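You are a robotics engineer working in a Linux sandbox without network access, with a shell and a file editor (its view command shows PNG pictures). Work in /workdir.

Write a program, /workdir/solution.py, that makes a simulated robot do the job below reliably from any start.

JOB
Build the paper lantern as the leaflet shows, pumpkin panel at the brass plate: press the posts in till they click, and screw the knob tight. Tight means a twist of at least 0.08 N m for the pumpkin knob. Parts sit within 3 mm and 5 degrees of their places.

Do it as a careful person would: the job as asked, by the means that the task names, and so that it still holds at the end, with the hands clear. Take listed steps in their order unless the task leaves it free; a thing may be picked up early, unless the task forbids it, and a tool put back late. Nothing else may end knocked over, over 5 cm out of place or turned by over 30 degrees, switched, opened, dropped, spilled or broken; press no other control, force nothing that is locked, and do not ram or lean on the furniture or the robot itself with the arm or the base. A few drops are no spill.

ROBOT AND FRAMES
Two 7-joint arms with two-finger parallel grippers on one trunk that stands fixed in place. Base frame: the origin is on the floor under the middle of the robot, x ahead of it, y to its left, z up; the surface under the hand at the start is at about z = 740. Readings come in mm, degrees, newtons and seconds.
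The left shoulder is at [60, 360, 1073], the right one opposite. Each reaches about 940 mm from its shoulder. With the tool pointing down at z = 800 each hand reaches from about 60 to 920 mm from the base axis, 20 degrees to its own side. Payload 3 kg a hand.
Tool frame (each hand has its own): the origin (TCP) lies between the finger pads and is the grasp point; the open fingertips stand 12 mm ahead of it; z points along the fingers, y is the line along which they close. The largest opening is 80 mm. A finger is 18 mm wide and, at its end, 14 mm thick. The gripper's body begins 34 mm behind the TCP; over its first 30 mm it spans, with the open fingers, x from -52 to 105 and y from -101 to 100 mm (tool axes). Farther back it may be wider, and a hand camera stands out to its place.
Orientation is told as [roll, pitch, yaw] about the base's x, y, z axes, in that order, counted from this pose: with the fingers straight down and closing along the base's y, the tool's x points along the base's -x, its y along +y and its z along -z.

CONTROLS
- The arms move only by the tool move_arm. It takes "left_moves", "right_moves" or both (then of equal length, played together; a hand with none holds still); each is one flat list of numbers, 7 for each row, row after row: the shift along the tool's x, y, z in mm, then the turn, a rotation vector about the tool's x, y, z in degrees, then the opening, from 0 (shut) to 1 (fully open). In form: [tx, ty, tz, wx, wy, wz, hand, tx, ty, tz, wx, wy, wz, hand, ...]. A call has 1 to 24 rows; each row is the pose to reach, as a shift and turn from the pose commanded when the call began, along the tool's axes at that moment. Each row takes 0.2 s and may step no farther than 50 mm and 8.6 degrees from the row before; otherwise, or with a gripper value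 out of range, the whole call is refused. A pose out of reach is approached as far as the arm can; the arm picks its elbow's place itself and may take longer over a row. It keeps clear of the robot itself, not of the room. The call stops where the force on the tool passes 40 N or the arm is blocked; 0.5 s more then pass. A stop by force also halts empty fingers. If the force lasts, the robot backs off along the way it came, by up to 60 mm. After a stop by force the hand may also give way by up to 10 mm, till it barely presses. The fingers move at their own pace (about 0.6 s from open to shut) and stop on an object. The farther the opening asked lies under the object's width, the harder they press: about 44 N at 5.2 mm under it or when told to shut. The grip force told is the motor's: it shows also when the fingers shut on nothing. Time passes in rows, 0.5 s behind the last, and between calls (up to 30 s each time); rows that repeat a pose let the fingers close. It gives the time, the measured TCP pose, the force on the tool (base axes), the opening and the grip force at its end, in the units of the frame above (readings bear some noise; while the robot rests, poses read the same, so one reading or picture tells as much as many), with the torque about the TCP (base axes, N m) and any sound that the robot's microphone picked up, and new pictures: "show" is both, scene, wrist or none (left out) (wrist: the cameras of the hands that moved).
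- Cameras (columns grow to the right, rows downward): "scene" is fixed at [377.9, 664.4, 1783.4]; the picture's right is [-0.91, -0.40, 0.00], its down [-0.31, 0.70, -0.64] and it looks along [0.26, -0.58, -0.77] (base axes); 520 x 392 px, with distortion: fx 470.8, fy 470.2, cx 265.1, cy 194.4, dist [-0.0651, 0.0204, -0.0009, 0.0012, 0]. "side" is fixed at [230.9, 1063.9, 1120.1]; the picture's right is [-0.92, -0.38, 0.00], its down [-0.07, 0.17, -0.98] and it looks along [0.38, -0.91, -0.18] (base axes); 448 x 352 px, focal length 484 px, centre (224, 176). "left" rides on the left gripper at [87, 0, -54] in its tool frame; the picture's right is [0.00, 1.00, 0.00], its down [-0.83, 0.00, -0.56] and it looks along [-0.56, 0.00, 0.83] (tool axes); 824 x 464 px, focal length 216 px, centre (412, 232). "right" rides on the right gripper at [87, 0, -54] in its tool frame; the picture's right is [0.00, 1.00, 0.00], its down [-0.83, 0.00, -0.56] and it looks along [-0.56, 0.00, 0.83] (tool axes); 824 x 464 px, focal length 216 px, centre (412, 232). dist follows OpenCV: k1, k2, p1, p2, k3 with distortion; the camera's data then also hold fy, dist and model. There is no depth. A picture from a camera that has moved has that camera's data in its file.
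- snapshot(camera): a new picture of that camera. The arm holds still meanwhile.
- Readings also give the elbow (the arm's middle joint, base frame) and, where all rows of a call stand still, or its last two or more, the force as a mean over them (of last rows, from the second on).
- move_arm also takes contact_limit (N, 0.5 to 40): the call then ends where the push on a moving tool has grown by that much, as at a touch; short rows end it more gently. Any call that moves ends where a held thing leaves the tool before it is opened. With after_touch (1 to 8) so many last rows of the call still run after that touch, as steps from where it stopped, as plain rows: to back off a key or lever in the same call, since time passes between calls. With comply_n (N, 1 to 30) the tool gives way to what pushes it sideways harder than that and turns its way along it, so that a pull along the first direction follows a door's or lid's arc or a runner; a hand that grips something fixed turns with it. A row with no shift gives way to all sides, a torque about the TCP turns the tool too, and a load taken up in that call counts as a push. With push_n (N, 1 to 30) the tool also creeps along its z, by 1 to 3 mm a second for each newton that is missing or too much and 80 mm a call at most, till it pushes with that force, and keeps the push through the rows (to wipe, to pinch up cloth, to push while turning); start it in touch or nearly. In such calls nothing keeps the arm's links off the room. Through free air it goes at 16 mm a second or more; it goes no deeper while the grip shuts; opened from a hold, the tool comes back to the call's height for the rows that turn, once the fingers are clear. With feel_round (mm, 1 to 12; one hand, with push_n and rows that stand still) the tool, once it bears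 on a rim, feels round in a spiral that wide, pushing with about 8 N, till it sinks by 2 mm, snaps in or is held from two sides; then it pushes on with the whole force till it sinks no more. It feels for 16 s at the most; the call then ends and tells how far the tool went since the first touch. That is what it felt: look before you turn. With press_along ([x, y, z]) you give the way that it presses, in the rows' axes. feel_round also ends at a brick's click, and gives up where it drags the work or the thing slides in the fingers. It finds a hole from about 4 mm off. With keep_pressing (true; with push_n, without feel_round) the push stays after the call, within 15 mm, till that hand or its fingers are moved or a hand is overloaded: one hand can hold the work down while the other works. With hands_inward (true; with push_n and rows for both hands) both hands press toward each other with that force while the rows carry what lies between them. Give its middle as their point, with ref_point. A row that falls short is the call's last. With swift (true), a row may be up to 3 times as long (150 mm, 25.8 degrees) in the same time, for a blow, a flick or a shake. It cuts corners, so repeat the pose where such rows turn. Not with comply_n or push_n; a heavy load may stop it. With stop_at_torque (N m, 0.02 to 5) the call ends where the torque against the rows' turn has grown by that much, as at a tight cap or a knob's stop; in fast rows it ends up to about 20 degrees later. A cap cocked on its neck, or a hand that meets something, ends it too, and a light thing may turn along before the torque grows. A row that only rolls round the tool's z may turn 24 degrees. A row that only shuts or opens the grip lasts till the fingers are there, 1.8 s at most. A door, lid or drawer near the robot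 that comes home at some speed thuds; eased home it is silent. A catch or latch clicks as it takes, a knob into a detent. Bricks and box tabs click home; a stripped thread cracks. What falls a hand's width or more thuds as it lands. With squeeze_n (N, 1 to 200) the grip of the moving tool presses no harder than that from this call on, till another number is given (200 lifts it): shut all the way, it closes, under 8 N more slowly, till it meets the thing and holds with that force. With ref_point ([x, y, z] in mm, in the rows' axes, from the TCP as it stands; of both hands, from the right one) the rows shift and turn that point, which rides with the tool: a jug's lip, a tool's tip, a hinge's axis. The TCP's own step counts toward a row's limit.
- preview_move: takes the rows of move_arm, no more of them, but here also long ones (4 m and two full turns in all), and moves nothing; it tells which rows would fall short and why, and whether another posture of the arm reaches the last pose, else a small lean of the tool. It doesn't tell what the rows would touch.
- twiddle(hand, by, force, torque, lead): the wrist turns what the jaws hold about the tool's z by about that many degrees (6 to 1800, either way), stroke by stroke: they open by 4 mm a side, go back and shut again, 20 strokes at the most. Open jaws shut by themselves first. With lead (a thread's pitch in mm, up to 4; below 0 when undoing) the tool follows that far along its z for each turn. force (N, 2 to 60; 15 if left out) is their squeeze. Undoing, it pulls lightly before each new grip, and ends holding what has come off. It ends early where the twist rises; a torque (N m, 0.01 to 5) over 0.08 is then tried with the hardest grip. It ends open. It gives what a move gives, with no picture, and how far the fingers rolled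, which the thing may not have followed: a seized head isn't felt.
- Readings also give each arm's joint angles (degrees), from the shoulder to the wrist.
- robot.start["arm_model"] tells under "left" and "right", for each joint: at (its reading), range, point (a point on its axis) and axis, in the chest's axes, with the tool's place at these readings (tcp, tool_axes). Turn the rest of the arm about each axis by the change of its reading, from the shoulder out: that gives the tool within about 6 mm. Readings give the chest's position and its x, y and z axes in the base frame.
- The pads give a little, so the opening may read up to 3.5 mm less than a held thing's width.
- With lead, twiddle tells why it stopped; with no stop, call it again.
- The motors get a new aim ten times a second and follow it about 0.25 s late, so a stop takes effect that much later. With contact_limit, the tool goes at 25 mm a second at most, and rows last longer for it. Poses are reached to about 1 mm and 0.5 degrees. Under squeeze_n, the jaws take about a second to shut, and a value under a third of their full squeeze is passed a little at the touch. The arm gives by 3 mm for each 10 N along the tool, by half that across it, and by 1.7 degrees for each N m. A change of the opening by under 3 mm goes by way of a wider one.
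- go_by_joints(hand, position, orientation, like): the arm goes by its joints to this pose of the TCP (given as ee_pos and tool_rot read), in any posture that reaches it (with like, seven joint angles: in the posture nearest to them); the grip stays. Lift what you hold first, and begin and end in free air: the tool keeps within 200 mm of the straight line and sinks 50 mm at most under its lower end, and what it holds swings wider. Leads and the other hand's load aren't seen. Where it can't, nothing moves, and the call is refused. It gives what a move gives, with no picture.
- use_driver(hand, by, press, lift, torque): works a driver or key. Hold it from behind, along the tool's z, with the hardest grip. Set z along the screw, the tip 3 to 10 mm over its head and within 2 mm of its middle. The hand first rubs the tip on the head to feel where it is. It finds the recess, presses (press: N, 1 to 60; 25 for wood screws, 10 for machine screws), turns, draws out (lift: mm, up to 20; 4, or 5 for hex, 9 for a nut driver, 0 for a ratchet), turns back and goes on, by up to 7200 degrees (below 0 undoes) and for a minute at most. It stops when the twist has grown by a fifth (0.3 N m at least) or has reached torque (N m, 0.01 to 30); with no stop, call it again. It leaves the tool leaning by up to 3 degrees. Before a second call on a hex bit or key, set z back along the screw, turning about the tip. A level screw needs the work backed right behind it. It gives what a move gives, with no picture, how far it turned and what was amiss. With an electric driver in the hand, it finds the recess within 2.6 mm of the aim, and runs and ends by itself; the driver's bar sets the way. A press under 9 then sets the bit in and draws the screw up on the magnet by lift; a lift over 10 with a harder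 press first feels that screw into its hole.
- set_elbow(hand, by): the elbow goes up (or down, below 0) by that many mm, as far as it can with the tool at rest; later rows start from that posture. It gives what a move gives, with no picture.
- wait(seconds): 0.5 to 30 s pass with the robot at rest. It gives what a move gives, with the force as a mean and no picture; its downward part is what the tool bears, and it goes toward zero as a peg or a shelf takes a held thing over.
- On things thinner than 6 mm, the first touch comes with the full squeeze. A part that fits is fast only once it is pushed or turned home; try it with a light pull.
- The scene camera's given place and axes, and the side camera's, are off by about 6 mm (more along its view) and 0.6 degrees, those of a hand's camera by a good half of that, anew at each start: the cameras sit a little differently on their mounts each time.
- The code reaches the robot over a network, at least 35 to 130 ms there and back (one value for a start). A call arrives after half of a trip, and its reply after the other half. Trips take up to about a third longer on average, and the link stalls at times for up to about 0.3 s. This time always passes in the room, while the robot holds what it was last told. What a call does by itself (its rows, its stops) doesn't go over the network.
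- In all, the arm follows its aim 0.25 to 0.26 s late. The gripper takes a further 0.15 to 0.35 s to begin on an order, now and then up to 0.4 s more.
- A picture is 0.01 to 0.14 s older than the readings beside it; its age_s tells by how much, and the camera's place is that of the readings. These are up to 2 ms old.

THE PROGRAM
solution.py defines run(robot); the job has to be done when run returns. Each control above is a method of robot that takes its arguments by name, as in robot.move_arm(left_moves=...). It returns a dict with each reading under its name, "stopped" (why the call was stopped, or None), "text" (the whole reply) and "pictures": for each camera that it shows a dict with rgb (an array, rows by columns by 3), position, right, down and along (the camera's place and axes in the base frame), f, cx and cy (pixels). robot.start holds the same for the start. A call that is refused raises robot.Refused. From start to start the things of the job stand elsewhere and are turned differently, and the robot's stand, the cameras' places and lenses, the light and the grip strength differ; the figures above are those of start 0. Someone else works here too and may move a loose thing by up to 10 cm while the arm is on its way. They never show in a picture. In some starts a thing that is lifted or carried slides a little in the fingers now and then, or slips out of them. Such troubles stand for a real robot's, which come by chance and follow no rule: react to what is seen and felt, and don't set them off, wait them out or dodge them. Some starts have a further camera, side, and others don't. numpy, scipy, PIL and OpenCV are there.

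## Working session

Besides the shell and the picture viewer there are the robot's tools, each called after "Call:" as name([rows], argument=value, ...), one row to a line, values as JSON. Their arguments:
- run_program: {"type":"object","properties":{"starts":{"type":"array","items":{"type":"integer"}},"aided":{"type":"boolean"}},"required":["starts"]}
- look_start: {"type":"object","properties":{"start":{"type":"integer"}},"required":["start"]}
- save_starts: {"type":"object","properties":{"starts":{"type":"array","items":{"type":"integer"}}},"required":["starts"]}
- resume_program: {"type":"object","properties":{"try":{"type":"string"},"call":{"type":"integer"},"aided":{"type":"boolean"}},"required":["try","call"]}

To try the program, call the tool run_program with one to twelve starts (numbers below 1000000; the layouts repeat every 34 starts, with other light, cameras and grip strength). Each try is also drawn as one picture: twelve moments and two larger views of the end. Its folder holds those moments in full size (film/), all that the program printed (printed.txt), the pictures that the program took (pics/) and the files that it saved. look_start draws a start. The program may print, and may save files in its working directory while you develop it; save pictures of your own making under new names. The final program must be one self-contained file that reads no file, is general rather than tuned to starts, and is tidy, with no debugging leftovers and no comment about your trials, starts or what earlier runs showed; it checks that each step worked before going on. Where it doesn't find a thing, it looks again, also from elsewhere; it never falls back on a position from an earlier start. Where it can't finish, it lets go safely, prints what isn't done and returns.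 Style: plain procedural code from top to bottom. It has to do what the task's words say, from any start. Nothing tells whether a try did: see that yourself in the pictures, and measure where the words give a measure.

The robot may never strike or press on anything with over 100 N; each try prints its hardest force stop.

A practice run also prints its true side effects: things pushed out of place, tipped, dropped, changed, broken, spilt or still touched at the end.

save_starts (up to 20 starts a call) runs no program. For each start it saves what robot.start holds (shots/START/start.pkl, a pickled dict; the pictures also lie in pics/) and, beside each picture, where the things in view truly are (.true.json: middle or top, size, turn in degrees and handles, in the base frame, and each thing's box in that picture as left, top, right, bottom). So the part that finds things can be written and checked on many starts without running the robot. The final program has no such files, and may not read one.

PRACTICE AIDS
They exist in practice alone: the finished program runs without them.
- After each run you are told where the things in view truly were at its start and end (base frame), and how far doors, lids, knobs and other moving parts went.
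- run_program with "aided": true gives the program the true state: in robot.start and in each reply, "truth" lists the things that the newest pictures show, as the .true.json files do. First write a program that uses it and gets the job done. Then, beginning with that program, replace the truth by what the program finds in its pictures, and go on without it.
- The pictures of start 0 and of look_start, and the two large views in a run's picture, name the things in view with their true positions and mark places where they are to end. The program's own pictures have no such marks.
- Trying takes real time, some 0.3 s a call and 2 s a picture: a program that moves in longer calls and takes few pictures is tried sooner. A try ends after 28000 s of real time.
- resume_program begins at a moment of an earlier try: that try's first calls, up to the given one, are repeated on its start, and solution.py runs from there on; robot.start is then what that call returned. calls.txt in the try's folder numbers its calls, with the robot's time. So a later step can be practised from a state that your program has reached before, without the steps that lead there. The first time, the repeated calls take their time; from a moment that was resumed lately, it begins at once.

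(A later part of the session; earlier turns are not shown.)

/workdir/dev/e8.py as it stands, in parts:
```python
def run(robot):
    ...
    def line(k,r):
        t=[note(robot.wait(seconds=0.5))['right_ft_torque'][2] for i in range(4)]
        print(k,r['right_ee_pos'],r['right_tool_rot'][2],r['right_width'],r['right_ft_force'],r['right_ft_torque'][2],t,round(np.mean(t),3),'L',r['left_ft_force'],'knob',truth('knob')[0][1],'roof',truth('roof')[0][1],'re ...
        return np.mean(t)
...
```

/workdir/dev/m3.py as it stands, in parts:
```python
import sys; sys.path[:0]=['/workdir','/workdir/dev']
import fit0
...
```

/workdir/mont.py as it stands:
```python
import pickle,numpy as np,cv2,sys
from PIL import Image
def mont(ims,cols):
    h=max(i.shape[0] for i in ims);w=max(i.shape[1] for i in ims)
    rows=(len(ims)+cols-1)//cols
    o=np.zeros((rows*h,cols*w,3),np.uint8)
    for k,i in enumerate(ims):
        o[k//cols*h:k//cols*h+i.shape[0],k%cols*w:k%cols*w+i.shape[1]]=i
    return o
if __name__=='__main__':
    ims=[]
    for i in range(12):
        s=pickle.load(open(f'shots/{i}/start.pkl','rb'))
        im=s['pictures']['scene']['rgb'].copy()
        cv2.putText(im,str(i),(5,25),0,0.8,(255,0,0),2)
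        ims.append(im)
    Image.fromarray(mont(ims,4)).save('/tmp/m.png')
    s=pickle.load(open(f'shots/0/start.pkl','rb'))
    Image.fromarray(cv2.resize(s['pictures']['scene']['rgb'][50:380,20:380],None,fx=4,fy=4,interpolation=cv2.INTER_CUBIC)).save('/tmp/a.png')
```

View /tmp/a.png

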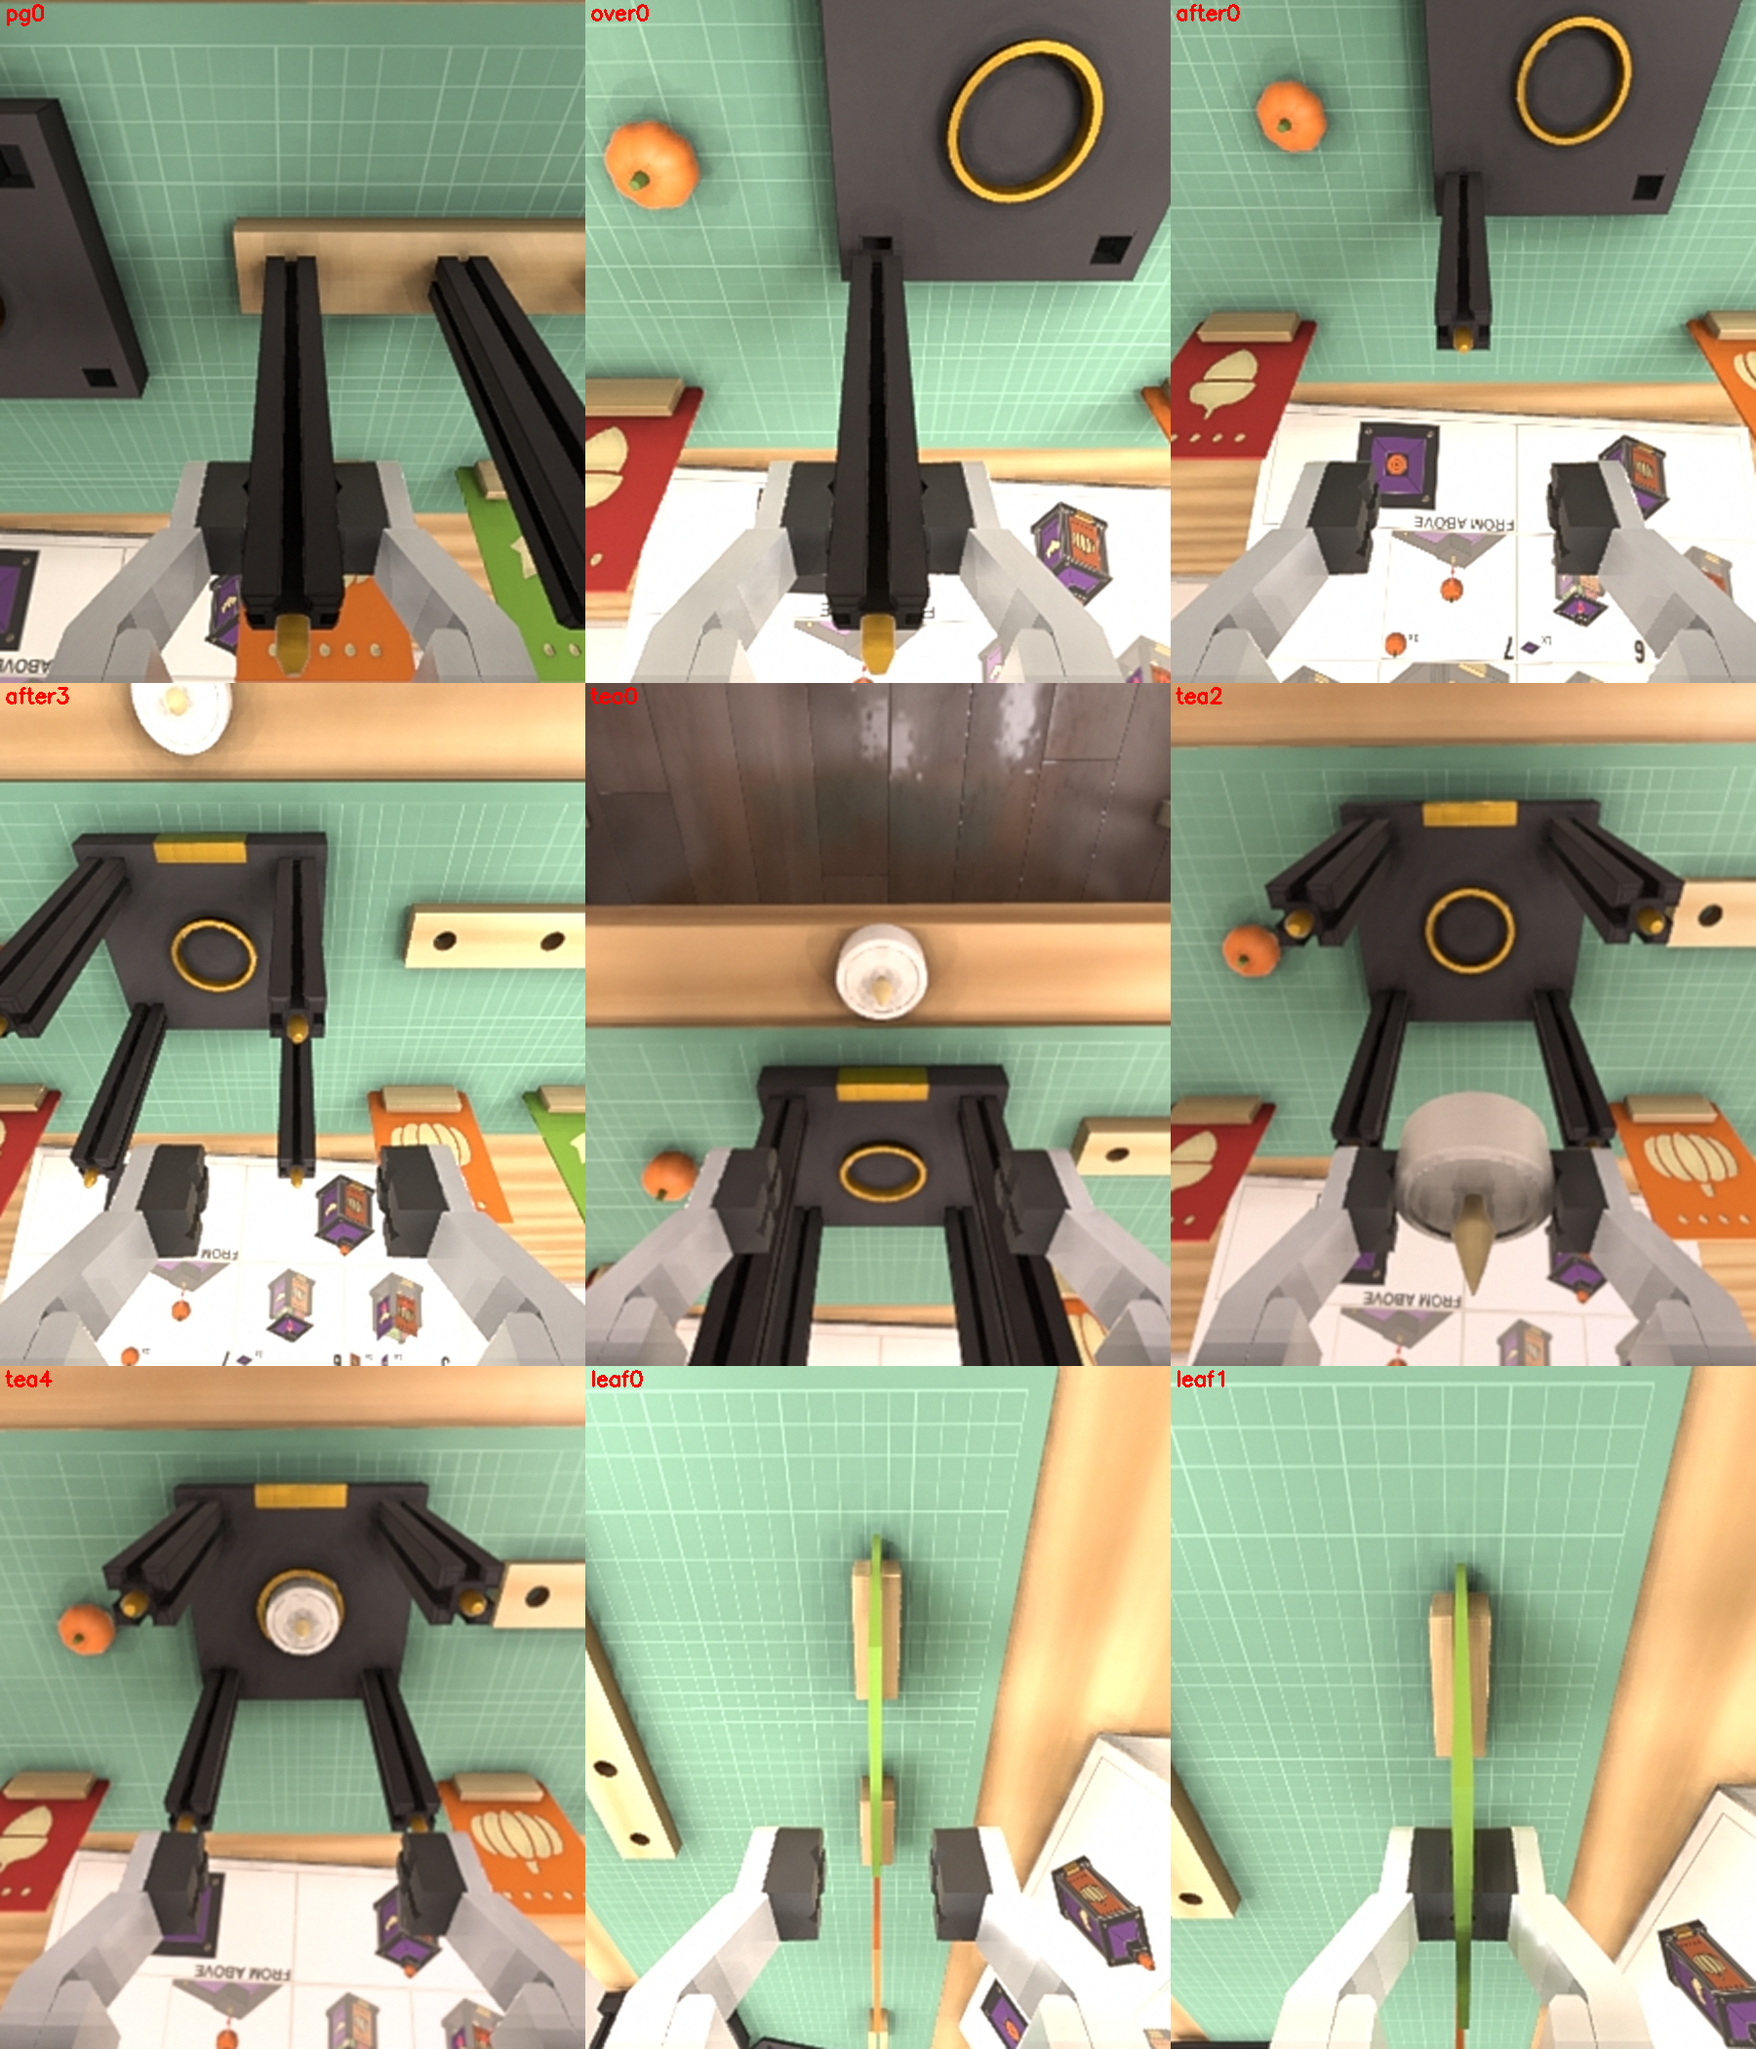

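View /tmp/b.png

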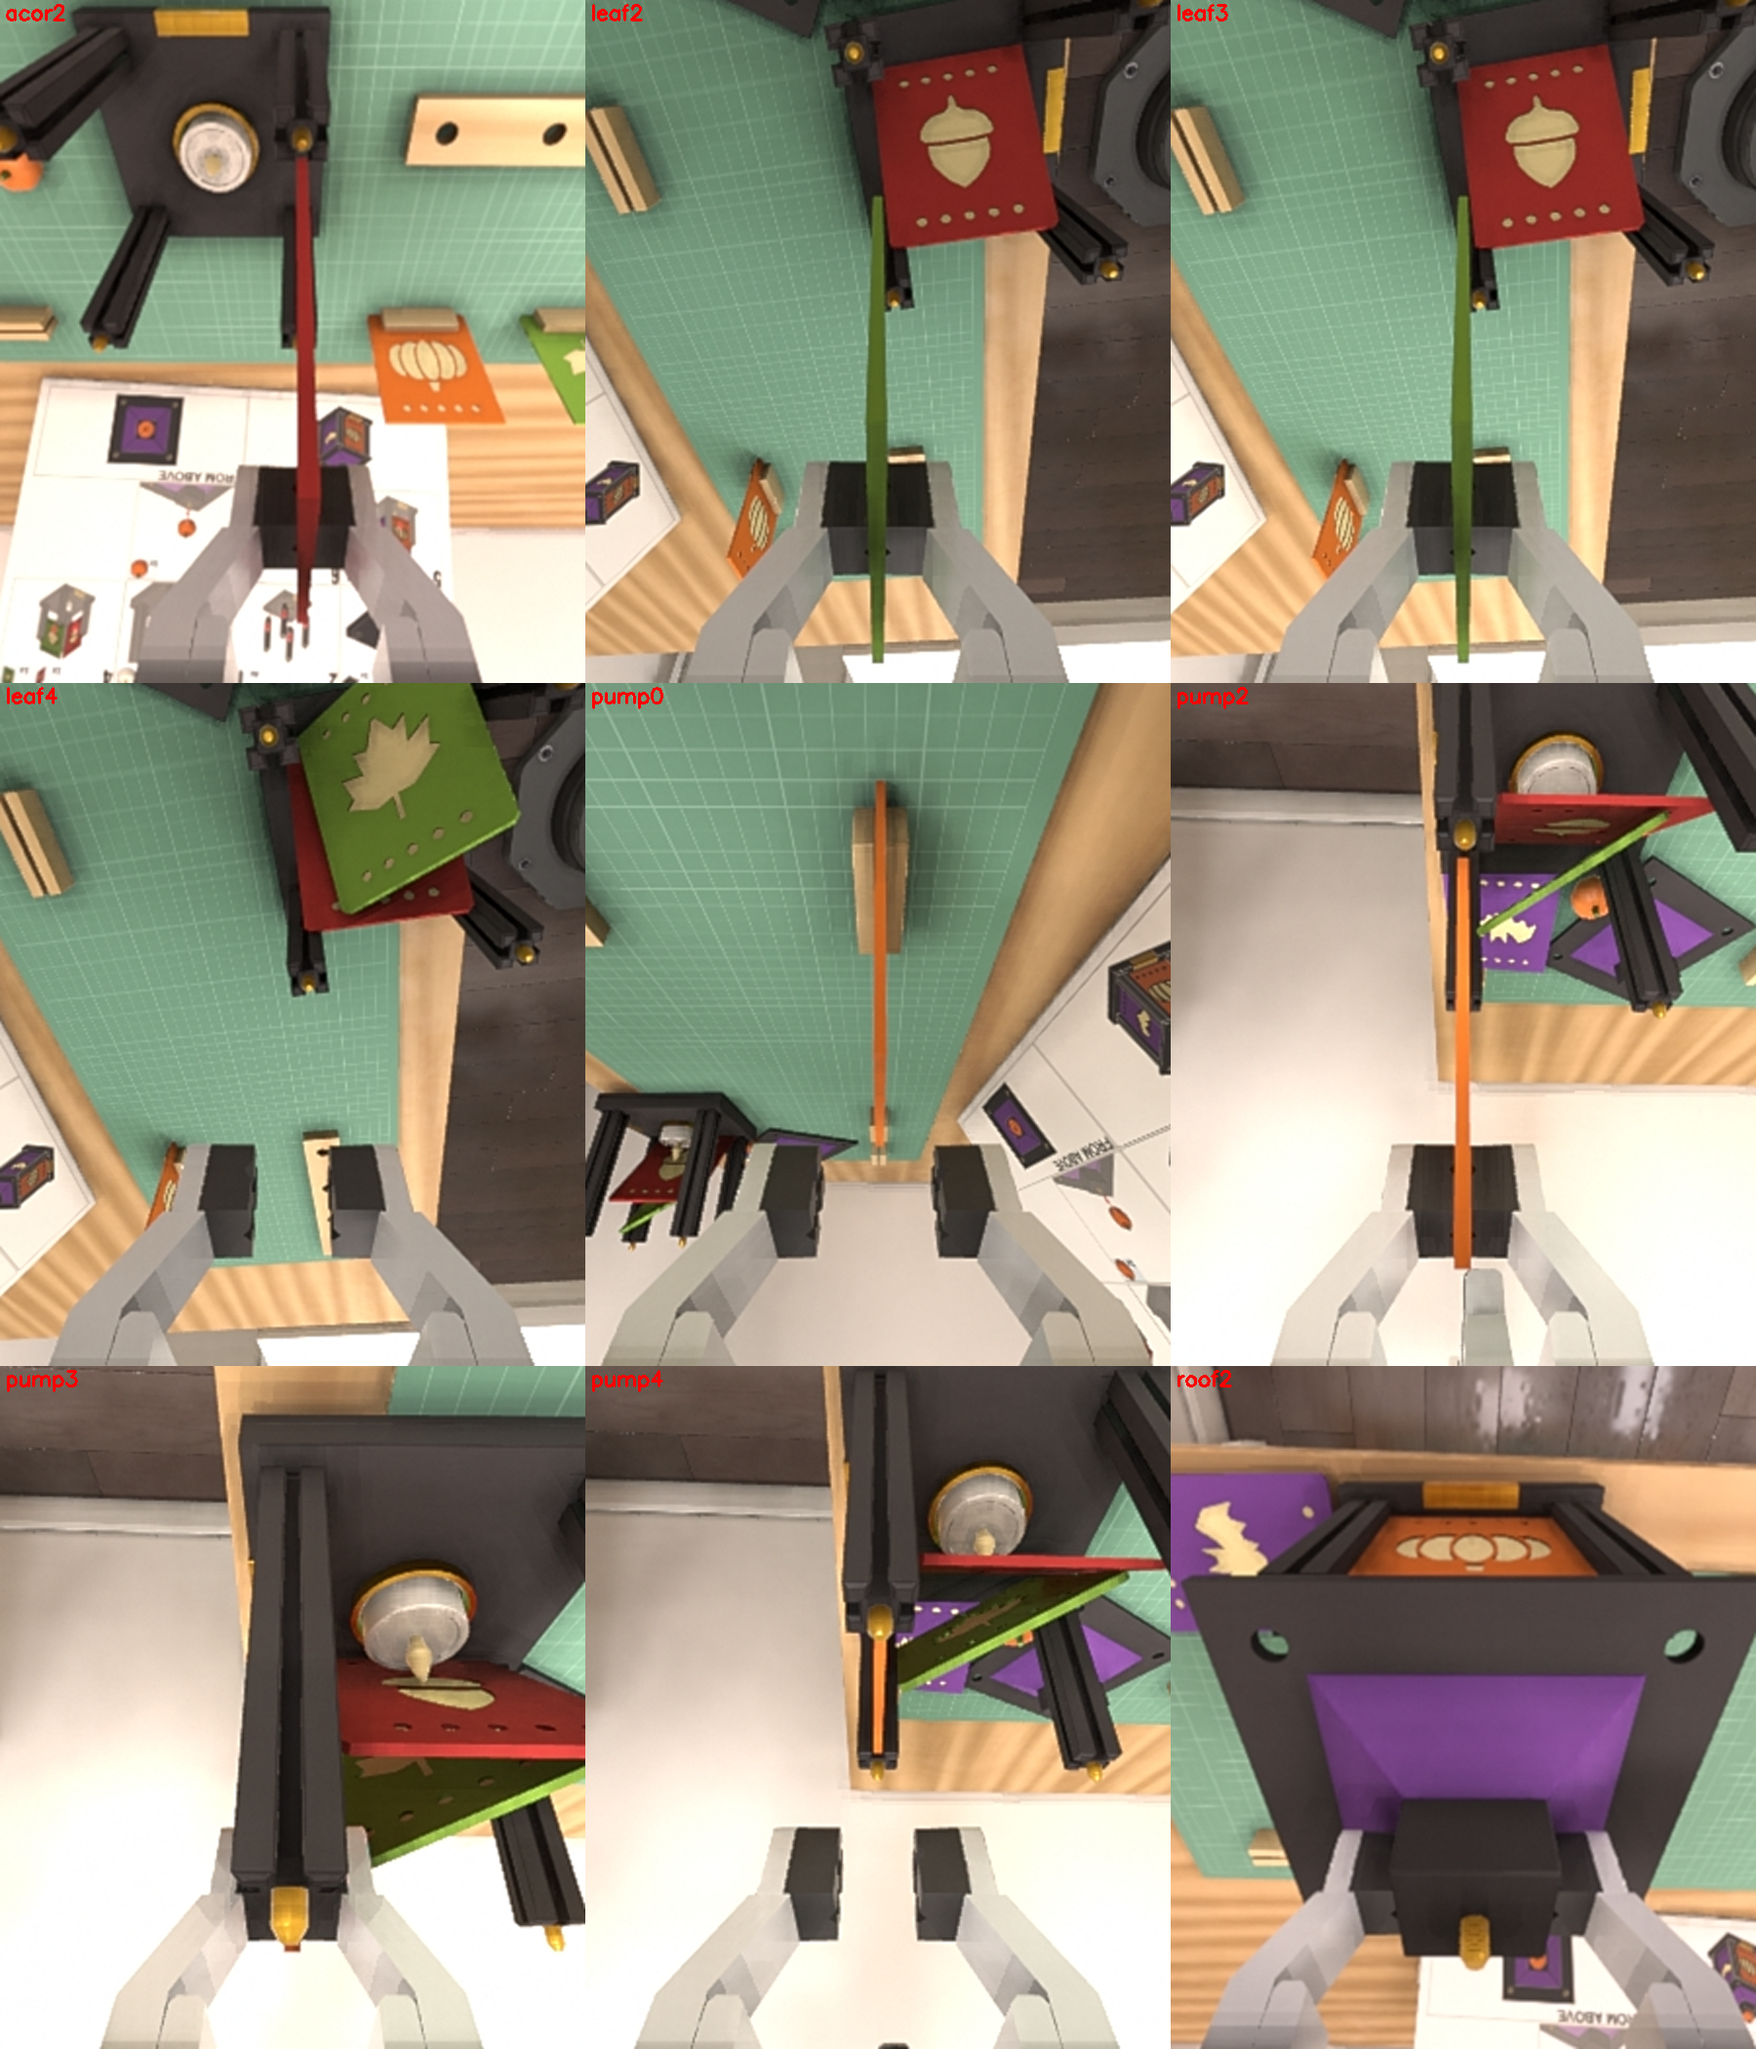

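```bash
mkdir -p /workdir/src; cd /workdir; cat > src/a_geometry.py <<'EOF'
"""Builds the paper lantern: posts, tea light, four panels, roof and knob.

Every part is modelled as a few convex pieces. The same pieces serve to find the part in
the hand cameras' pictures, to measure its pose by its edges, and to keep the hands clear.
Lengths are in mm, angles in degrees, and poses are 4 x 4 matrices in the base frame.
"""
import itertools

import cv2
import numpy as np
from scipy.ndimage import gaussian_filter1d, map_coordinates
from scipy.spatial import ConvexHull
from scipy.spatial.transform import Rotation


# ---------------------------------------------------------------- poses

def pose(position=(0, 0, 0), turn=(0, 0, 0)):
    """The pose with this position and this rotation vector."""
    matrix = np.eye(4)
    matrix[:3, :3] = Rotation.from_rotvec(turn, degrees=True).as_matrix()
    matrix[:3, 3] = position
    return matrix


def upright(x, y, z, yaw=0.0):
    return pose((x, y, z), (0, 0, yaw))


def shifted(matrix, x=0.0, y=0.0, z=0.0):
    return pose((x, y, z)) @ matrix


def turn_of(matrix):
    return Rotation.from_matrix(matrix[:3, :3]).as_rotvec(degrees=True)


def yaw_of(matrix):
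    return np.degrees(np.arctan2(-matrix[0, 1], matrix[1, 1]))


def lean_of(matrix):
    return np.degrees(np.arccos(min(1.0, abs(matrix[2, 2]))))


def apart(a, b):
    """The level distance between two poses."""
    return np.linalg.norm(a[:2, 3] - b[:2, 3])


def carried(matrix, points):
    return np.asarray(points, float) @ matrix[:3, :3].T + matrix[:3, 3]


inverse = np.linalg.inv


# ---------------------------------------------------------------- shapes

def piece(points, colour=None, inset=3.0, solid=True):
    """A convex piece. Its colour shows at least inset mm deep inside its outline."""
    points = np.array(points, float)
    planes = np.unique(ConvexHull(points).equations.round(5), axis=0) if solid else None
    return {"points": points, "planes": planes, "colour": colour, "inset": inset}


def corners(xs, ys, zs):
    return list(itertools.product(xs, ys, zs))


def lathed(profile, x=0.0, y=0.0, count=24):
    """Points on a round body, from its (radius, height) pairs."""
    angles = np.linspace(0, 2 * np.pi, count, endpoint=False)
    return [(x + r * np.cos(a), y + r * np.sin(a), z) for r, z in profile for a in angles]


def placed(shape, matrix):
    back = inverse(matrix)
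    return [dict(p, points=carried(matrix, p["points"]),
                 planes=None if p["planes"] is None else p["planes"] @ back) for p in shape]
EOF
cat > src/c_vision.py <<'EOF'


# ---------------------------------------------------------------- seeing

# Where a hand camera sits by design: its right, down and viewing axes and its place, in the tool frame.
CAMERA_PITCH = np.radians(34.25)
CAMERA_MOUNT = np.array([[0, -np.cos(CAMERA_PITCH), -np.sin(CAMERA_PITCH), 87],
                         [1, 0, 0, 0],
                         [0, -np.sin(CAMERA_PITCH), np.cos(CAMERA_PITCH), -54],
                         [0, 0, 0, 1]])
MAT_RGB = np.array([125.0, 180.0, 152.0])
# For each colour: weights on red, green and blue that grow toward the inside of such a piece.
CONTRAST = {"dark": (-0.33, -0.34, -0.33), "hole": (-0.66, -0.68, -0.66), "brass": (0.7, 0.3, -1.0),
            "purple": (0.2, -1.0, 0.8), "white": (0.3, 0.0, 0.7), "orange": (1.0, -0.4, -0.6),
            "red": (0.6, -0.8, -0.2), "green": (0.0, 0.8, -1.0), "mat": (-1.0, 0.7, 0.3)}

mounts = {"left": CAMERA_MOUNT.copy(), "right": CAMERA_MOUNT.copy()}
gains = {}


def white_balance(rgb):
    """The gain on each channel that gives the cutting mat its known colour."""
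    r, g, b = rgb.reshape(-1, 3).astype(float).T
    greenish = (g > 1.15 * r) & (b > 0.65 * g) & (b < 1.15 * g) & (g > 50) & (g < 250)
    if greenish.sum() < 3000:
        return None
    return MAT_RGB / np.median(np.c_[r, g, b][greenish], axis=0)


def colour_masks(rgb):
    hue, sat, val = cv2.split(cv2.cvtColor(cv2.GaussianBlur(rgb, (0, 0), 0.7), cv2.COLOR_RGB2HSV))
    return {"dark": (val < 115) & (sat < 0.3 + 8 / (val + 1)),
            "brass": (hue > 30) & (hue < 62) & (sat > 0.42),
            "purple": (hue > 250) & (hue < 305) & (sat > 0.33),
            "white": (sat < 0.17) & (val > 135),
            "orange": (hue > 10) & (hue < 34) & (sat > 0.56),
            "red": ((hue > 340) | (hue < 10)) & (sat > 0.5),
            "green": (hue > 66) & (hue < 112) & (sat > 0.42),
            "mat": (hue > 120) & (hue < 185) & (sat > 0.14)}


def make_view(hand, picture, tool, opening):
    if hand not in gains:
        gain = white_balance(picture["rgb"])
        if gain is not None:
            gains[hand] = gain
    rgb = (picture["rgb"] * gains.get(hand, np.ones(3))).astype(np.float32)
    return {"hand": hand, "tool": tool, "rgb": rgb, "masks": colour_masks(rgb), "f": picture["f"],
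            "centre": np.array([picture["cx"], picture["cy"]]) - 0.5,
            "fingers": placed(gripper_shape(opening), tool)}


def camera_of(view):
    return view["tool"] @ mounts[view["hand"]]


def project(view, points, camera=None):
    local = carried(inverse(camera_of(view) if camera is None else camera), points)
    return local[..., :2] / np.maximum(local[..., 2:], 1e-3) * view["f"] + view["centre"]


def in_picture(view, pixels, border=4):
    height, width = view["rgb"].shape[:2]
    return np.all((pixels > border) & (pixels < np.array([width, height]) - 1 - border), axis=-1)


def blocked(eye, points, pieces, margin):
    """Which of the points lie behind one of the pieces, each grown by the margin."""
    result = np.zeros(len(points), bool)
    for p in pieces:
        if p["planes"] is None:
            continue
        normals, offsets = p["planes"][:, :3], p["planes"][:, 3] - margin
        start, end = normals @ eye + offsets, points @ normals.T + offsets
        crossing = start / np.where(abs(start - end) < 1e-9, 1e-9, start - end)
        enter = np.where(start > 0, np.where(end > 0, 2.0, crossing), 0.0).max(axis=1)
        leave = np.where((start <= 0) & (end > 0), crossing, 1.0).min(axis=1)
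        result |= enter < leave
    return result


def outlines(view, shape, others, spacing=4.0):
    """The visible outline of each coloured piece: (piece, points, outward normals in the
    picture, outward steps of 1 mm in space)."""
    camera = camera_of(view)
    eye = camera[:3, 3]
    found = []
    for p in shape:
        if p["colour"] is None or ((p["points"] - eye) @ camera[:3, 2]).min() < 10:
            continue
        pixels = project(view, p["points"])
        order = cv2.convexHull(pixels.astype(np.float32), returnPoints=False)[:, 0]
        ring, flat = p["points"][order], pixels[order]
        sides = np.roll(flat, -1, axis=0) - flat
        lengths = np.linalg.norm(sides, axis=1) + 1e-9
        ends = np.cumsum(lengths)
        along = np.linspace(0, ends[-1], int(np.clip(ends[-1] / spacing, 12, 240)), endpoint=False) + 0.5
        side = np.minimum(np.searchsorted(ends, along), len(ends) - 1)
        part = (1 - (ends[side] - along) / lengths[side])[:, None]
        points = ring[side] * (1 - part) + np.roll(ring, -1, axis=0)[side] * part
        normals = np.c_[sides[side, 1], -sides[side, 0]] / lengths[side, None]
        outward = normals @ camera[:3, :2].T
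        keep = in_picture(view, project(view, points)) & ~blocked(eye, points, view["fingers"], 1.5)
        keep &= ~blocked(eye, points, shape, -0.3) & ~blocked(eye, points, others, 0.5)
        alike = [q for q in shape + others if q["colour"] == p["colour"] and q is not p]
        keep &= ~blocked(eye, eye + 3 * (points + 1.5 * outward - eye), alike, 0.0)
        if keep.any():
            found.append((p, points[keep], normals[keep], outward[keep]))
    return found


def colour_at(view, colour, points):
    pixels = project(view, points)
    inside = in_picture(view, pixels, 0)
    columns, rows = np.moveaxis(np.where(inside[..., None], pixels, 0).round().astype(int), -1, 0)
    return view["masks"][colour][rows, columns] & inside


def match(view, shape, others, shifts):
    """For each shift of the shape, how much of its outline parts its colour from another."""
    total, weight = np.zeros(len(shifts)), 0.0
    for p, points, _, outward in outlines(view, shape, others, spacing=7.0):
        if p["inset"] > 0:
            inner = colour_at(view, p["colour"], points - p["inset"] * outward + shifts[:, None])
            outer = colour_at(view, p["colour"], points + 4.5 * outward + shifts[:, None])
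            share = np.sqrt(len(points))
            total += share * (inner & ~outer).mean(axis=1)
            weight += share
    return total / max(weight, 4.0)


def search(view, shape, others, centre, span, yaws, tile=60.0, step=3.0):
    """Likely poses of the shape within span of the centre pose, as (score, pose), the best first."""
    offsets = np.arange(-tile / 2, tile / 2, step)
    shifts = np.array([(x, y, 0.0) for x in offsets for y in offsets])
    counts = np.ceil(np.asarray(span) / tile - 0.5).astype(int)
    key = max(shape, key=lambda p: p["colour"] not in (None, "dark", "hole"))
    found = []
    for i, j in itertools.product(*(range(-n, n + 1) for n in counts)):
        middle = shifted(centre, i * tile, j * tile)
        if not colour_at(view, key["colour"], carried(middle, key["points"])[:, None] + shifts[::3]).any():
            continue
        for yaw in yaws:
            start = middle @ upright(0, 0, 0, yaw)
            scores = match(view, placed(shape, start), others, shifts)
            best = shifts[scores >= scores.max() - 0.02]
            found.append((scores.max(), shifted(start, *np.median(best, axis=0))))
    return sorted(found, key=lambda item: -item[0])


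def edges_near(view, colour, pixels, normals, reach):
    """The nearest edge of this colour along each normal: (offsets in pixels, contrasts)."""
    key = "contrast " + colour
    if key not in view:
        view[key] = view["rgb"] @ np.array(CONTRAST[colour], np.float32)
    steps = np.arange(-reach - 2, reach + 2.01, 0.25)
    tangents = np.c_[-normals[:, 1], normals[:, 0]]
    profile = 0
    for aside in (-1.0, 0.0, 1.0):
        line = pixels[:, None] + normals[:, None] * steps[:, None] + aside * tangents[:, None]
        profile = profile + map_coordinates(view[key], [line[..., 1], line[..., 0]], order=1, mode="nearest") / 3
    slope = -8 * gaussian_filter1d(profile, 2.4, axis=1, order=1, mode="nearest")
    peaks = (slope[:, 1:-1] >= slope[:, :-2]) & (slope[:, 1:-1] > slope[:, 2:]) & (abs(steps[1:-1]) <= reach)
    merit = np.where(peaks, slope[:, 1:-1] * np.exp(-0.5 * (steps[1:-1] / reach) ** 2), 0)
    best, rows = merit.argmax(axis=1) + 1, np.arange(len(pixels))
    before, top, after = slope[rows, best - 1], slope[rows, best], slope[rows, best + 1]
    fraction = np.clip(0.5 * (before - after) / np.minimum(before - 2 * top + after, -1e-6), -1, 1)
    return steps[best] + 0.25 * fraction, np.where(merit.max(axis=1) > 0, top, 0)


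def refine(views, shape, others, start, spread, reaches=(5, 3, 2, 1.5), calibrate=False):
    """Fits the shape's edges to the views, from the start pose. The spread tells how far the pose
    may be off: shifts along and turns about its own axes. With calibrate, the camera's mount is
    fitted too. Returns the pose and the share of the outline that fits."""
    hand = views[0]["hand"]
    mount = mounts[hand]
    spread = np.r_[spread, (4, 4, 4, 0.6, 0.6, 0.6) if calibrate else np.zeros(6)]
    free = np.flatnonzero(spread)
    change = np.zeros(12)

    def misses(values):
        where, seat = start @ pose(values[:3], values[3:6]), mount @ pose(values[6:9], values[9:])
        return np.concatenate([((project(view, carried(where, points), view["tool"] @ seat) - seen) * normals).sum(1)
                               for view, points, normals, seen, _ in marks])

    share = 0.0
    for reach in reaches:
        where = start @ pose(change[:3], change[3:6])
        marks = []
        for view in views:
            for p, points, normals, _ in outlines(view, placed(shape, where), others):
                pixels = project(view, points)
                offsets, contrast = edges_near(view, p["colour"], pixels, normals, reach)
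                marks.append((view, carried(inverse(where), points), normals, pixels + normals * offsets[:, None],
                              np.clip((contrast - 8) / 25, 0, 1)))
        if not marks:
            return start, 0.0
        trust = np.concatenate([mark[4] for mark in marks])
        for _ in range(4):
            miss = misses(change)
            slopes = np.stack([(misses(change + 0.01 * np.eye(12)[i]) - miss) / 0.01 for i in free], axis=1)
            weights = trust / (1 + (miss / (0.3 * reach)) ** 2) ** 2
            prior = 1 / spread[free] ** 2
            change[free] -= np.linalg.solve(slopes.T @ (weights[:, None] * slopes) + np.diag(prior),
                                            slopes.T @ (weights * miss) + prior * change[free])
        share = np.mean((abs(misses(change)) < 1.0) & (trust > 0))
        mounts[hand] = mount @ pose(change[6:9], change[9:])
    return start @ pose(change[:3], change[3:6]), share
EOF
cat > src/b_kit.py <<'EOF'


# ---------------------------------------------------------------- the kit and the hand

TABLE_Z = 740.0
MAT_Z = 746.0
MAT_HALF = np.array([150.0, 400.0])
FOOT_TOP = 16.0
SOCKETS = [(47.0, -47.0), (47.0, 47.0), (-47.0, -47.0), (-47.0, 47.0)]
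POST_SEAT = 6.0
POST_IN_RACK = 2.0
ROOF_SEAT = 126.0
STUD_TOP = 51.0
KNOB_SEAT = 42.0

# Each shape has its origin in the middle of its underside. The foot's brass plate faces its -x,
# and a panel's front faces its -x.
FOOT = ([piece(lathed([(23.8, 16), (23.8, 22)]), "brass", 1.5, solid=False),
         piece(corners((-62, 62), (-62, 62), (0, 16)), "dark", 4.0),
         piece(corners((-62.5, -52.5), (-22, 22), (16,)) + corners((-62.5,), (-22, 22), (4,)), "brass", solid=False)]
        + [piece(corners((x - 6.35, x + 6.35), (y - 6.35, y + 6.35), (16,)), "hole", 0, solid=False)
           for x, y in SOCKETS])
POST = [piece(corners((-9, 9), (-9, 9), (10, 119)), "dark", 3.0),
        piece(lathed([(3, 119), (3, 124), (1.3, 128)], count=12), "brass", 2.0)]
PANEL_POINTS = corners((-1.5, 1.5), (-41.5, 41.5), (3, 108)) + corners((-1.5, 1.5), (-38.5, 38.5), (0,))
HOLDER = [piece(corners((-7, 7), (-30, 30), (0, 20)))]
TEA_LIGHT = [piece(lathed([(19, 0), (19, 17)]), "white", 4.0),
             piece(lathed([(2, 17), (4, 26), (0.5, 37)], count=8))]
ROOF = ([piece(corners((-40, 40), (-40, 40), (4,)) + corners((-16.5, 16.5), (-16.5, 16.5), (21,)), "purple", 4.0),
         piece(corners((-62, 62), (-62, 62), (0, 4)), "dark", 4.0),
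         piece(corners((-16.5, 16.5), (-16.5, 16.5), (21, 39))),
         piece(lathed([(3, 39), (3, 49), (2, 51)], count=12), "brass", 0)])
KNOB = [piece(lathed([(14.2 * np.cos(a), 10.5 + 10.5 * np.sin(a)) for a in np.radians(range(-75, 90, 25))], count=16),
              "orange", 4.0),
        piece(lathed([(2.5, 20), (2, 28)], count=6))]

HAND_BODY = [piece(corners((-19, 19), (-101, 101), (-34,)) + corners((-31, 31), (-103, 103), (-95, -105))),
             piece(corners((-53, -28), (-15, 15), (-43, -79))),
             piece(corners((72, 108), (-15, 15), (-47, -81))),
             piece(corners((75,), (-5, 5), (-64, -74)) + corners((28,), (-5, 5), (-85, -95))),
             piece(lathed([(45, -105), (45, -200)], count=12))]


def gripper_shape(opening):
    shape = list(HAND_BODY)
    for side in (-1, 1):
        near = opening / 2
        shape.append(piece(corners((-9, 9), (side * near, side * (near + 15)), (12.4, -10))))
        shape.append(piece(corners((-9, 9), (side * (near + 7), side * (near + 15)), (-8,))
                           + corners((-11, 11), (side * (near + 14), side * (near + 30)), (-26, -34))))
    return shape
EOF
cat > dev/off.py <<'EOF'
import sys,pickle,numpy as np,cv2
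sys.path[:0]=['/workdir','/workdir/dev']
from mont import mont
from PIL import Image
np.set_printoptions(precision=2,suppress=True,linewidth=200)
for f in ('a_geometry','b_kit','c_vision'): exec(open(f'/workdir/src/{f}.py').read())
DOWN=np.diag([-1.,1,-1,1])
def tool_of(r,h):
    M=np.eye(4); M[:3,:3]=Rotation.from_euler('xyz',r[h+'_tool_rot'],degrees=True).as_matrix(); M=M@DOWN; M[:3,3]=r[h+'_ee_pos']; return M
def L(n,h):
    p=pickle.load(open(f'/workdir/runs/{n}.pkl','rb')); r=p['reading']
    v=make_view(h,p,tool_of(r,h),r[h+'_width']); v['truth']=p['truth']; return v
def fmt(M): return f"{M[:3,3].round(2)} rot {turn_of(M).round(2)}"
def overlay(v,shape,others=[],sc=4,pad=15,gamma=.7,whole=False,label=None):
    o=outlines(v,shape,others)
    uv=np.vstack([project(v,x[1]) for x in o]) if o else np.array([[0,0],[820,460.]])
    x0,y0=np.maximum(uv.min(0)-pad,0).astype(int);x1,y1=(uv.max(0)+pad).astype(int)
    if whole: x0,y0,x1,y1=0,0,824,464
    if sc>10: sc=min(8,sc/max(x1-x0,y1-y0))
    im=cv2.resize((255*(np.clip(v['rgb'][y0:y1,x0:x1],0,255)/255.)**gamma).astype(np.uint8),None,fx=sc,fy=sc,interpolation=cv2.INTER_CUBIC)
    for p,P,n,_ in o:
        px=project(v,P); off,c=edges_near(v,p['colour'],px,n,1.5)
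        for (u,w),a,b in zip(px,off,c): cv2.circle(im,(int((u-x0+.5)*sc),int((w-y0+.5)*sc)),1,(0,255,255) if abs(a)<.6 and b>8 else (255,0,0),-1)
    if label: cv2.putText(im,str(label),(5,20),0,0.6,(255,0,255),2)
    return im
def show(ims,cols,f='/tmp/a.png'): Image.fromarray(mont(ims,cols)).save(f)
def fitdims(items,x0,free,reaches=(3,2,1.5,1.5),cal=None):
    """items(x)-> list of (view,shape_world,others); finite-difference on the outline points"""
    from scipy.optimize import least_squares
    x=dict(x0)
    for reach in reaches:
        marks=[]
        for k,(v,shape,others) in enumerate(items(x)):
            for p,P,n,_ in outlines(v,shape,others):
                px=project(v,P); off,c=edges_near(v,p['colour'],px,n,reach); ok=c>12
                idx=[i for i,q in enumerate(shape) if q is p][0]
                # express P as blend of two vertices
                V=p['points']; order=cv2.convexHull(project(v,V).astype(np.float32),returnPoints=False)[:,0]
                A=V[order];B=np.roll(A,-1,0); d=B-A
                t=np.clip(((P[:,None]-A)*d).sum(2)/((d*d).sum(1)+1e-9),0,1); e=np.linalg.norm(A+t[...,None]*d-P[:,None],axis=2); j=e.argmin(1)
                marks.append((k,idx,order[j][ok],np.roll(order,-1)[j][ok],t[np.arange(len(j)),j][ok][:,None],n[ok],(px+n*off[:,None])[ok]))
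        def res(val):
            y=dict(x);y.update(zip(free,val)); it=items(y); o=[]
            for k,idx,a,b,t,n,q in marks:
                V=it[k][1][idx]['points']; o.append(((project(it[k][0],V[a]*(1-t)+V[b]*t)-q)*n).sum(1))
            o.append([(y[k]-x0[k])*0.03 for k in free])
            return np.concatenate(o)
        r=least_squares(res,[x[k] for k in free],loss='cauchy',f_scale=reach*.25,diff_step=None,x_scale=1,max_nfev=8); x.update(zip(free,r.x))
    items(x)
    print('n',len(r.fun),'med',np.median(abs(r.fun)).round(3),'inl',(abs(r.fun)<.6).mean().round(2),{k:round(float(x[k]),2) for k in free})
    return x
EOF
cat > dev/t1.py <<'EOF'
from off import *
import time
ims=[]
for h in ('right','left'):
    vs=[L(f'004_start0/cal_{h}{k}',h) for k in range(8)]
    print(gains)
    t=time.time(); c=search(vs[0],FOOT,[],upright(720,0,746),(200,400),range(0,360,6)); print(time.time()-t,[(round(s,2),fmt(M)) for s,M in c[:3]])
    t=time.time(); F,q=refine(vs,FOOT,[],c[0][1],(10,10,0,0,0,5),reaches=(10,7,5,3,2,1.5,1.5),calibrate=True); print(time.time()-t,fmt(F),q,fmt(inverse(CAMERA_MOUNT)@mounts[h]))
    for v in vs: 
        G,q=refine([v],FOOT,[],F,(10,10,0,0,0,5)); print('  ',fmt(G),round(q,2))
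    ims+=[overlay(v,placed(FOOT,F),sc=450) for v in vs[:6]]
show(ims,4); pickle.dump(mounts,open('/tmp/mounts0.pkl','wb'))
EOF
cd dev; python3 t1.py
```

```text
{'right': array([0.83, 0.98, 0.99])}
56.76739311218262 [(np.float64(0.0), '[ 598.5 -361.5  746. ] rot [0. 0. 0.]'), (np.float64(0.0), '[ 598.5 -361.5  746. ] rot [0. 0. 6.]'), (np.float64(0.0), '[ 598.5 -361.5  746. ] rot [ 0.  0. 12.]')]
0.11357569694519043 [ 598.5 -361.5  746. ] rot [0. 0. 0.] 0.0 [0. 0. 0.] rot [0. 0. 0.]
   [ 598.5 -361.5  746. ] rot [0. 0. 0.] 0.0
   [ 598.5 -361.5  746. ] rot [0. 0. 0.] 0.0
   [ 598.5 -361.5  746. ] rot [0. 0. 0.] 0.0
   [ 598.5 -361.5  746. ] rot [0. 0. 0.] 0.0
   [ 598.5 -361.5  746. ] rot [0. 0. 0.] 0.0
   [ 598.5 -361.5  746. ] rot [0. 0. 0.] 0.0
   [ 598.5 -361.5  746. ] rot [0. 0. 0.] 0.0
   [ 598.5 -361.5  746. ] rot [0. 0. 0.] 0.0
{'right': array([0.83, 0.98, 0.99]), 'left': array([1.09, 1.2 , 1.25])}
58.64218187332153 [(np.float64(0.0), '[ 598.5 -301.5  746. ] rot [0. 0. 0.]'), (np.float64(0.0), '[ 598.5 -301.5  746. ] rot [0. 0. 6.]'), (np.float64(0.0), '[ 598.5 -301.5  746. ] rot [ 0.  0. 12.]')]
0.11716628074645996 [ 598.5 -301.5  746. ] rot [0. 0. 0.] 0.0 [0. 0. 0.] rot [0. 0. 0.]
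   [ 598.5 -301.5  746. ] rot [0. 0. 0.] 0.0
   [ 598.5 -301.5  746. ] rot [0. 0. 0.] 0.0
   [ 598.5 -301.5  746. ] rot [0. 0. 0.] 0.0
   [ 598.5 -301.5  746. ] rot [0. 0. 0.] 0.0
   [ 598.5 -301.5  746. ] rot [0. 0. 0.] 0.0
   [ 598.5 -301.5  746. ] rot [0. 0. 0.] 0.0
   [ 598.5 -301.5  746. ] rot [0. 0. 0.] 0.0
   [ 598.5 -301.5  746. ] rot [0. 0. 0.] 0.0
```

View /tmp/a.png

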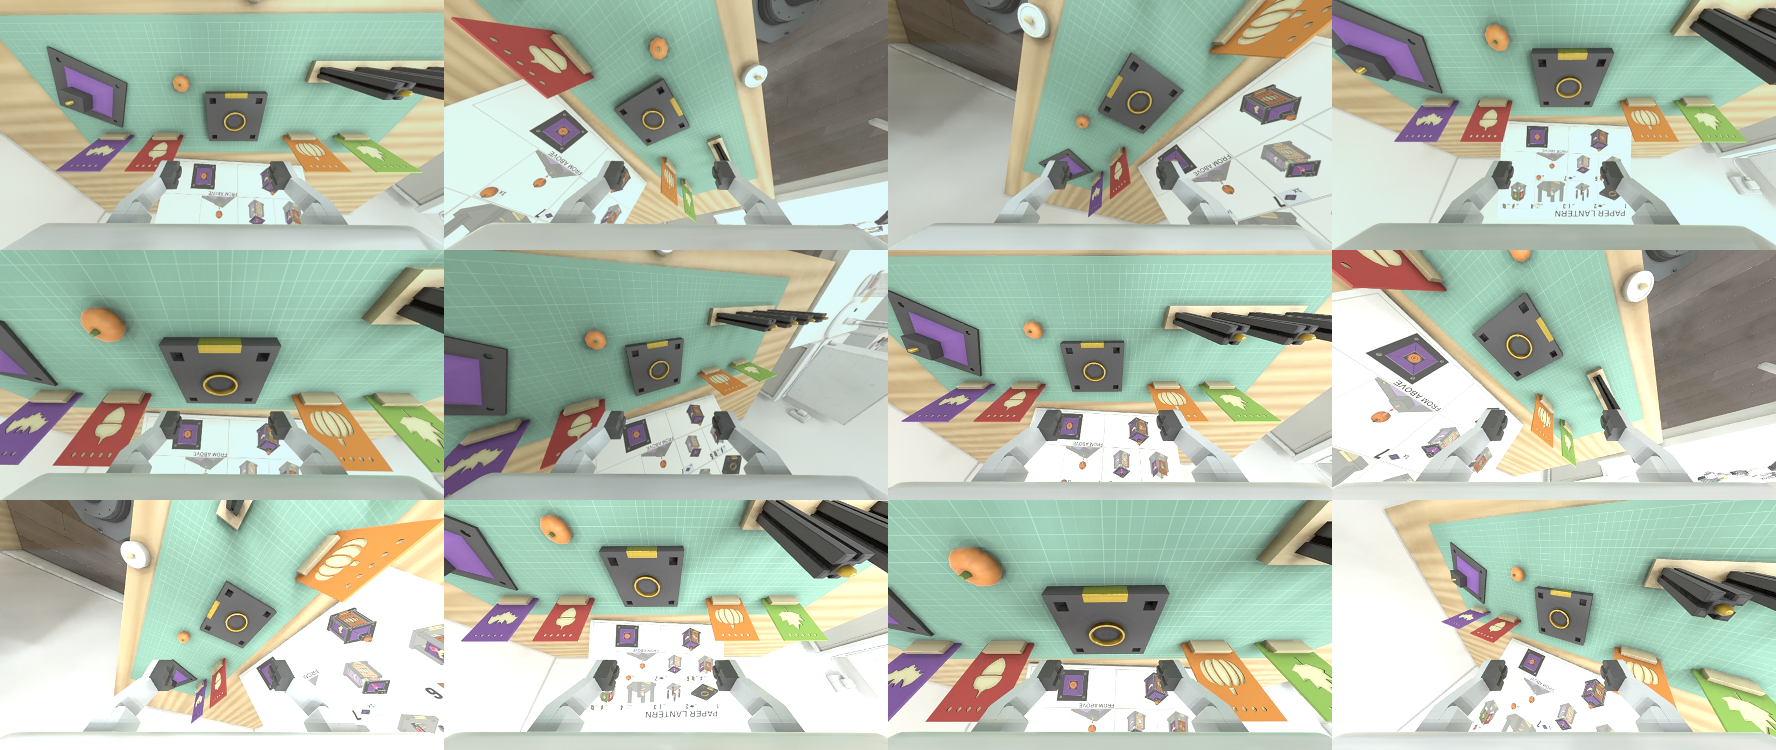

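```bash
cd /workdir; python3 - <<'EOF'
import re
s=open('src/c_vision.py').read()
old=s[s.index('def blocked'):s.index('def outlines')]
new='''def blocked(eye, points, pieces, margin):
    """Which of the points lie behind one of the pieces, each grown by the margin."""
    result = np.zeros(len(points), bool)
    for p in pieces:
        if p["planes"] is None:
            continue
        normals, offsets = p["planes"][:, :3], p["planes"][:, 3] - margin
        start = normals @ eye + offsets
        facing = start > 0
        if facing.any():
            end = points @ normals.T + offsets
            near = np.flatnonzero((end[:, facing] < 0).all(axis=1))
            if len(near):
                crossing = start / (start - end[near] + 1e-12)
                leave = np.where((end[near] > 0) & ~facing, crossing, 1.0).min(axis=1)
                result[near] |= crossing[:, facing].max(axis=1) < leave
    return result


'''
s=s.replace(old,new)
s=s.replace('''    if hand not in gains:
        gain = white_balance(picture["rgb"])
        if gain is not None:
            gains[hand] = gain
''','''    gain = white_balance(picture["rgb"])
    if gain is not None:
        gains[hand] = gain
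''')
open('src/c_vision.py','w').write(s)
EOF
cd dev; sed -i 's/range(0,360,6)/(0,)/; s/    print(gains)/    print([white_balance(pickle.load(open(f"..\/runs\/004_start0\/cal_{h}{k}.pkl","rb"))["rgb"]).round(2) for k in range(8)])/' t1.py; python3 t1.py
```

```text
[array([0.83, 0.98, 0.99]), array([0.94, 1.09, 1.12]), array([0.98, 1.14, 1.16]), array([0.86, 1.  , 1.02]), array([0.89, 1.03, 1.06]), array([1.14, 1.29, 1.36]), array([0.96, 1.12, 1.15]), array([0.87, 1.02, 1.04])]
2.2267086505889893 [(np.float64(0.8), '[795.   -1.5 746. ] rot [0. 0. 0.]'), (np.float64(0.29), '[681. 342. 746.] rot [0. 0. 0.]'), (np.float64(0.27), '[921. 183. 746.] rot [0. 0. 0.]')]
3.02272891998291 [789.94  -5.21 746.  ] rot [ 0.  0. -0.] 0.8640552995391705 [-1.18 -1.33 -2.64] rot [ 0.23 -0.49 -0.22]
   [789.9   -5.17 746.  ] rot [0.   0.   0.06] 0.83
   [790.02  -5.05 746.  ] rot [0.   0.   0.07] 0.86
   [790.2  -5.2 746. ] rot [0.  0.  0.1] 0.93
   [789.97  -5.16 746.  ] rot [ 0.    0.   -0.11] 0.86
   [789.92  -5.28 746.  ] rot [ 0.    0.   -0.05] 0.91
   [789.89  -5.54 746.  ] rot [ 0.  0. -0.] 0.92
   [789.85  -5.13 746.  ] rot [0.   0.   0.02] 0.73
   [789.69  -5.15 746.  ] rot [0.   0.   0.01] 0.88
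[array([1.09, 1.2 , 1.25]), array([1.02, 1.13, 1.17]), array([0.9 , 1.01, 1.04]), array([0.98, 1.09, 1.13]), array([1.09, 1.2 , 1.25]), array([0.96, 1.07, 1.11]), array([1.01, 1.11, 1.16]), array([1.  , 1.11, 1.14])]
2.336710214614868 [(np.float64(0.92), '[793.5  -6.  746. ] rot [0. 0. 0.]'), (np.float64(0.4), '[ 732. -393.  746.] rot [0. 0. 0.]'), (np.float64(0.32), '[ 810. -396.  746.] rot [0. 0. 0.]')]
3.047194719314575 [794.93  -4.81 746.  ] rot [0.   0.   0.52] 0.9182072829131652 [-0.12  1.53  5.42] rot [ 0.03 -0.07  0.08]
   [794.83  -4.89 746.  ] rot [0.   0.   0.52] 0.94
   [795.    -4.75 746.  ] rot [0.   0.   0.45] 0.87
   [794.97  -4.78 746.  ] rot [0.   0.   0.51] 0.9
   [794.77  -4.93 746.  ] rot [0.  0.  0.5] 0.9
   [794.96  -4.71 746.  ] rot [0.   0.   0.58] 0.93
   [795.01  -4.87 746.  ] rot [0.   0.   0.51] 0.93
   [794.88  -4.86 746.  ] rot [0.   0.   0.56] 0.93
   [795.15  -4.59 746.  ] rot [0.   0.   0.48] 0.96
```

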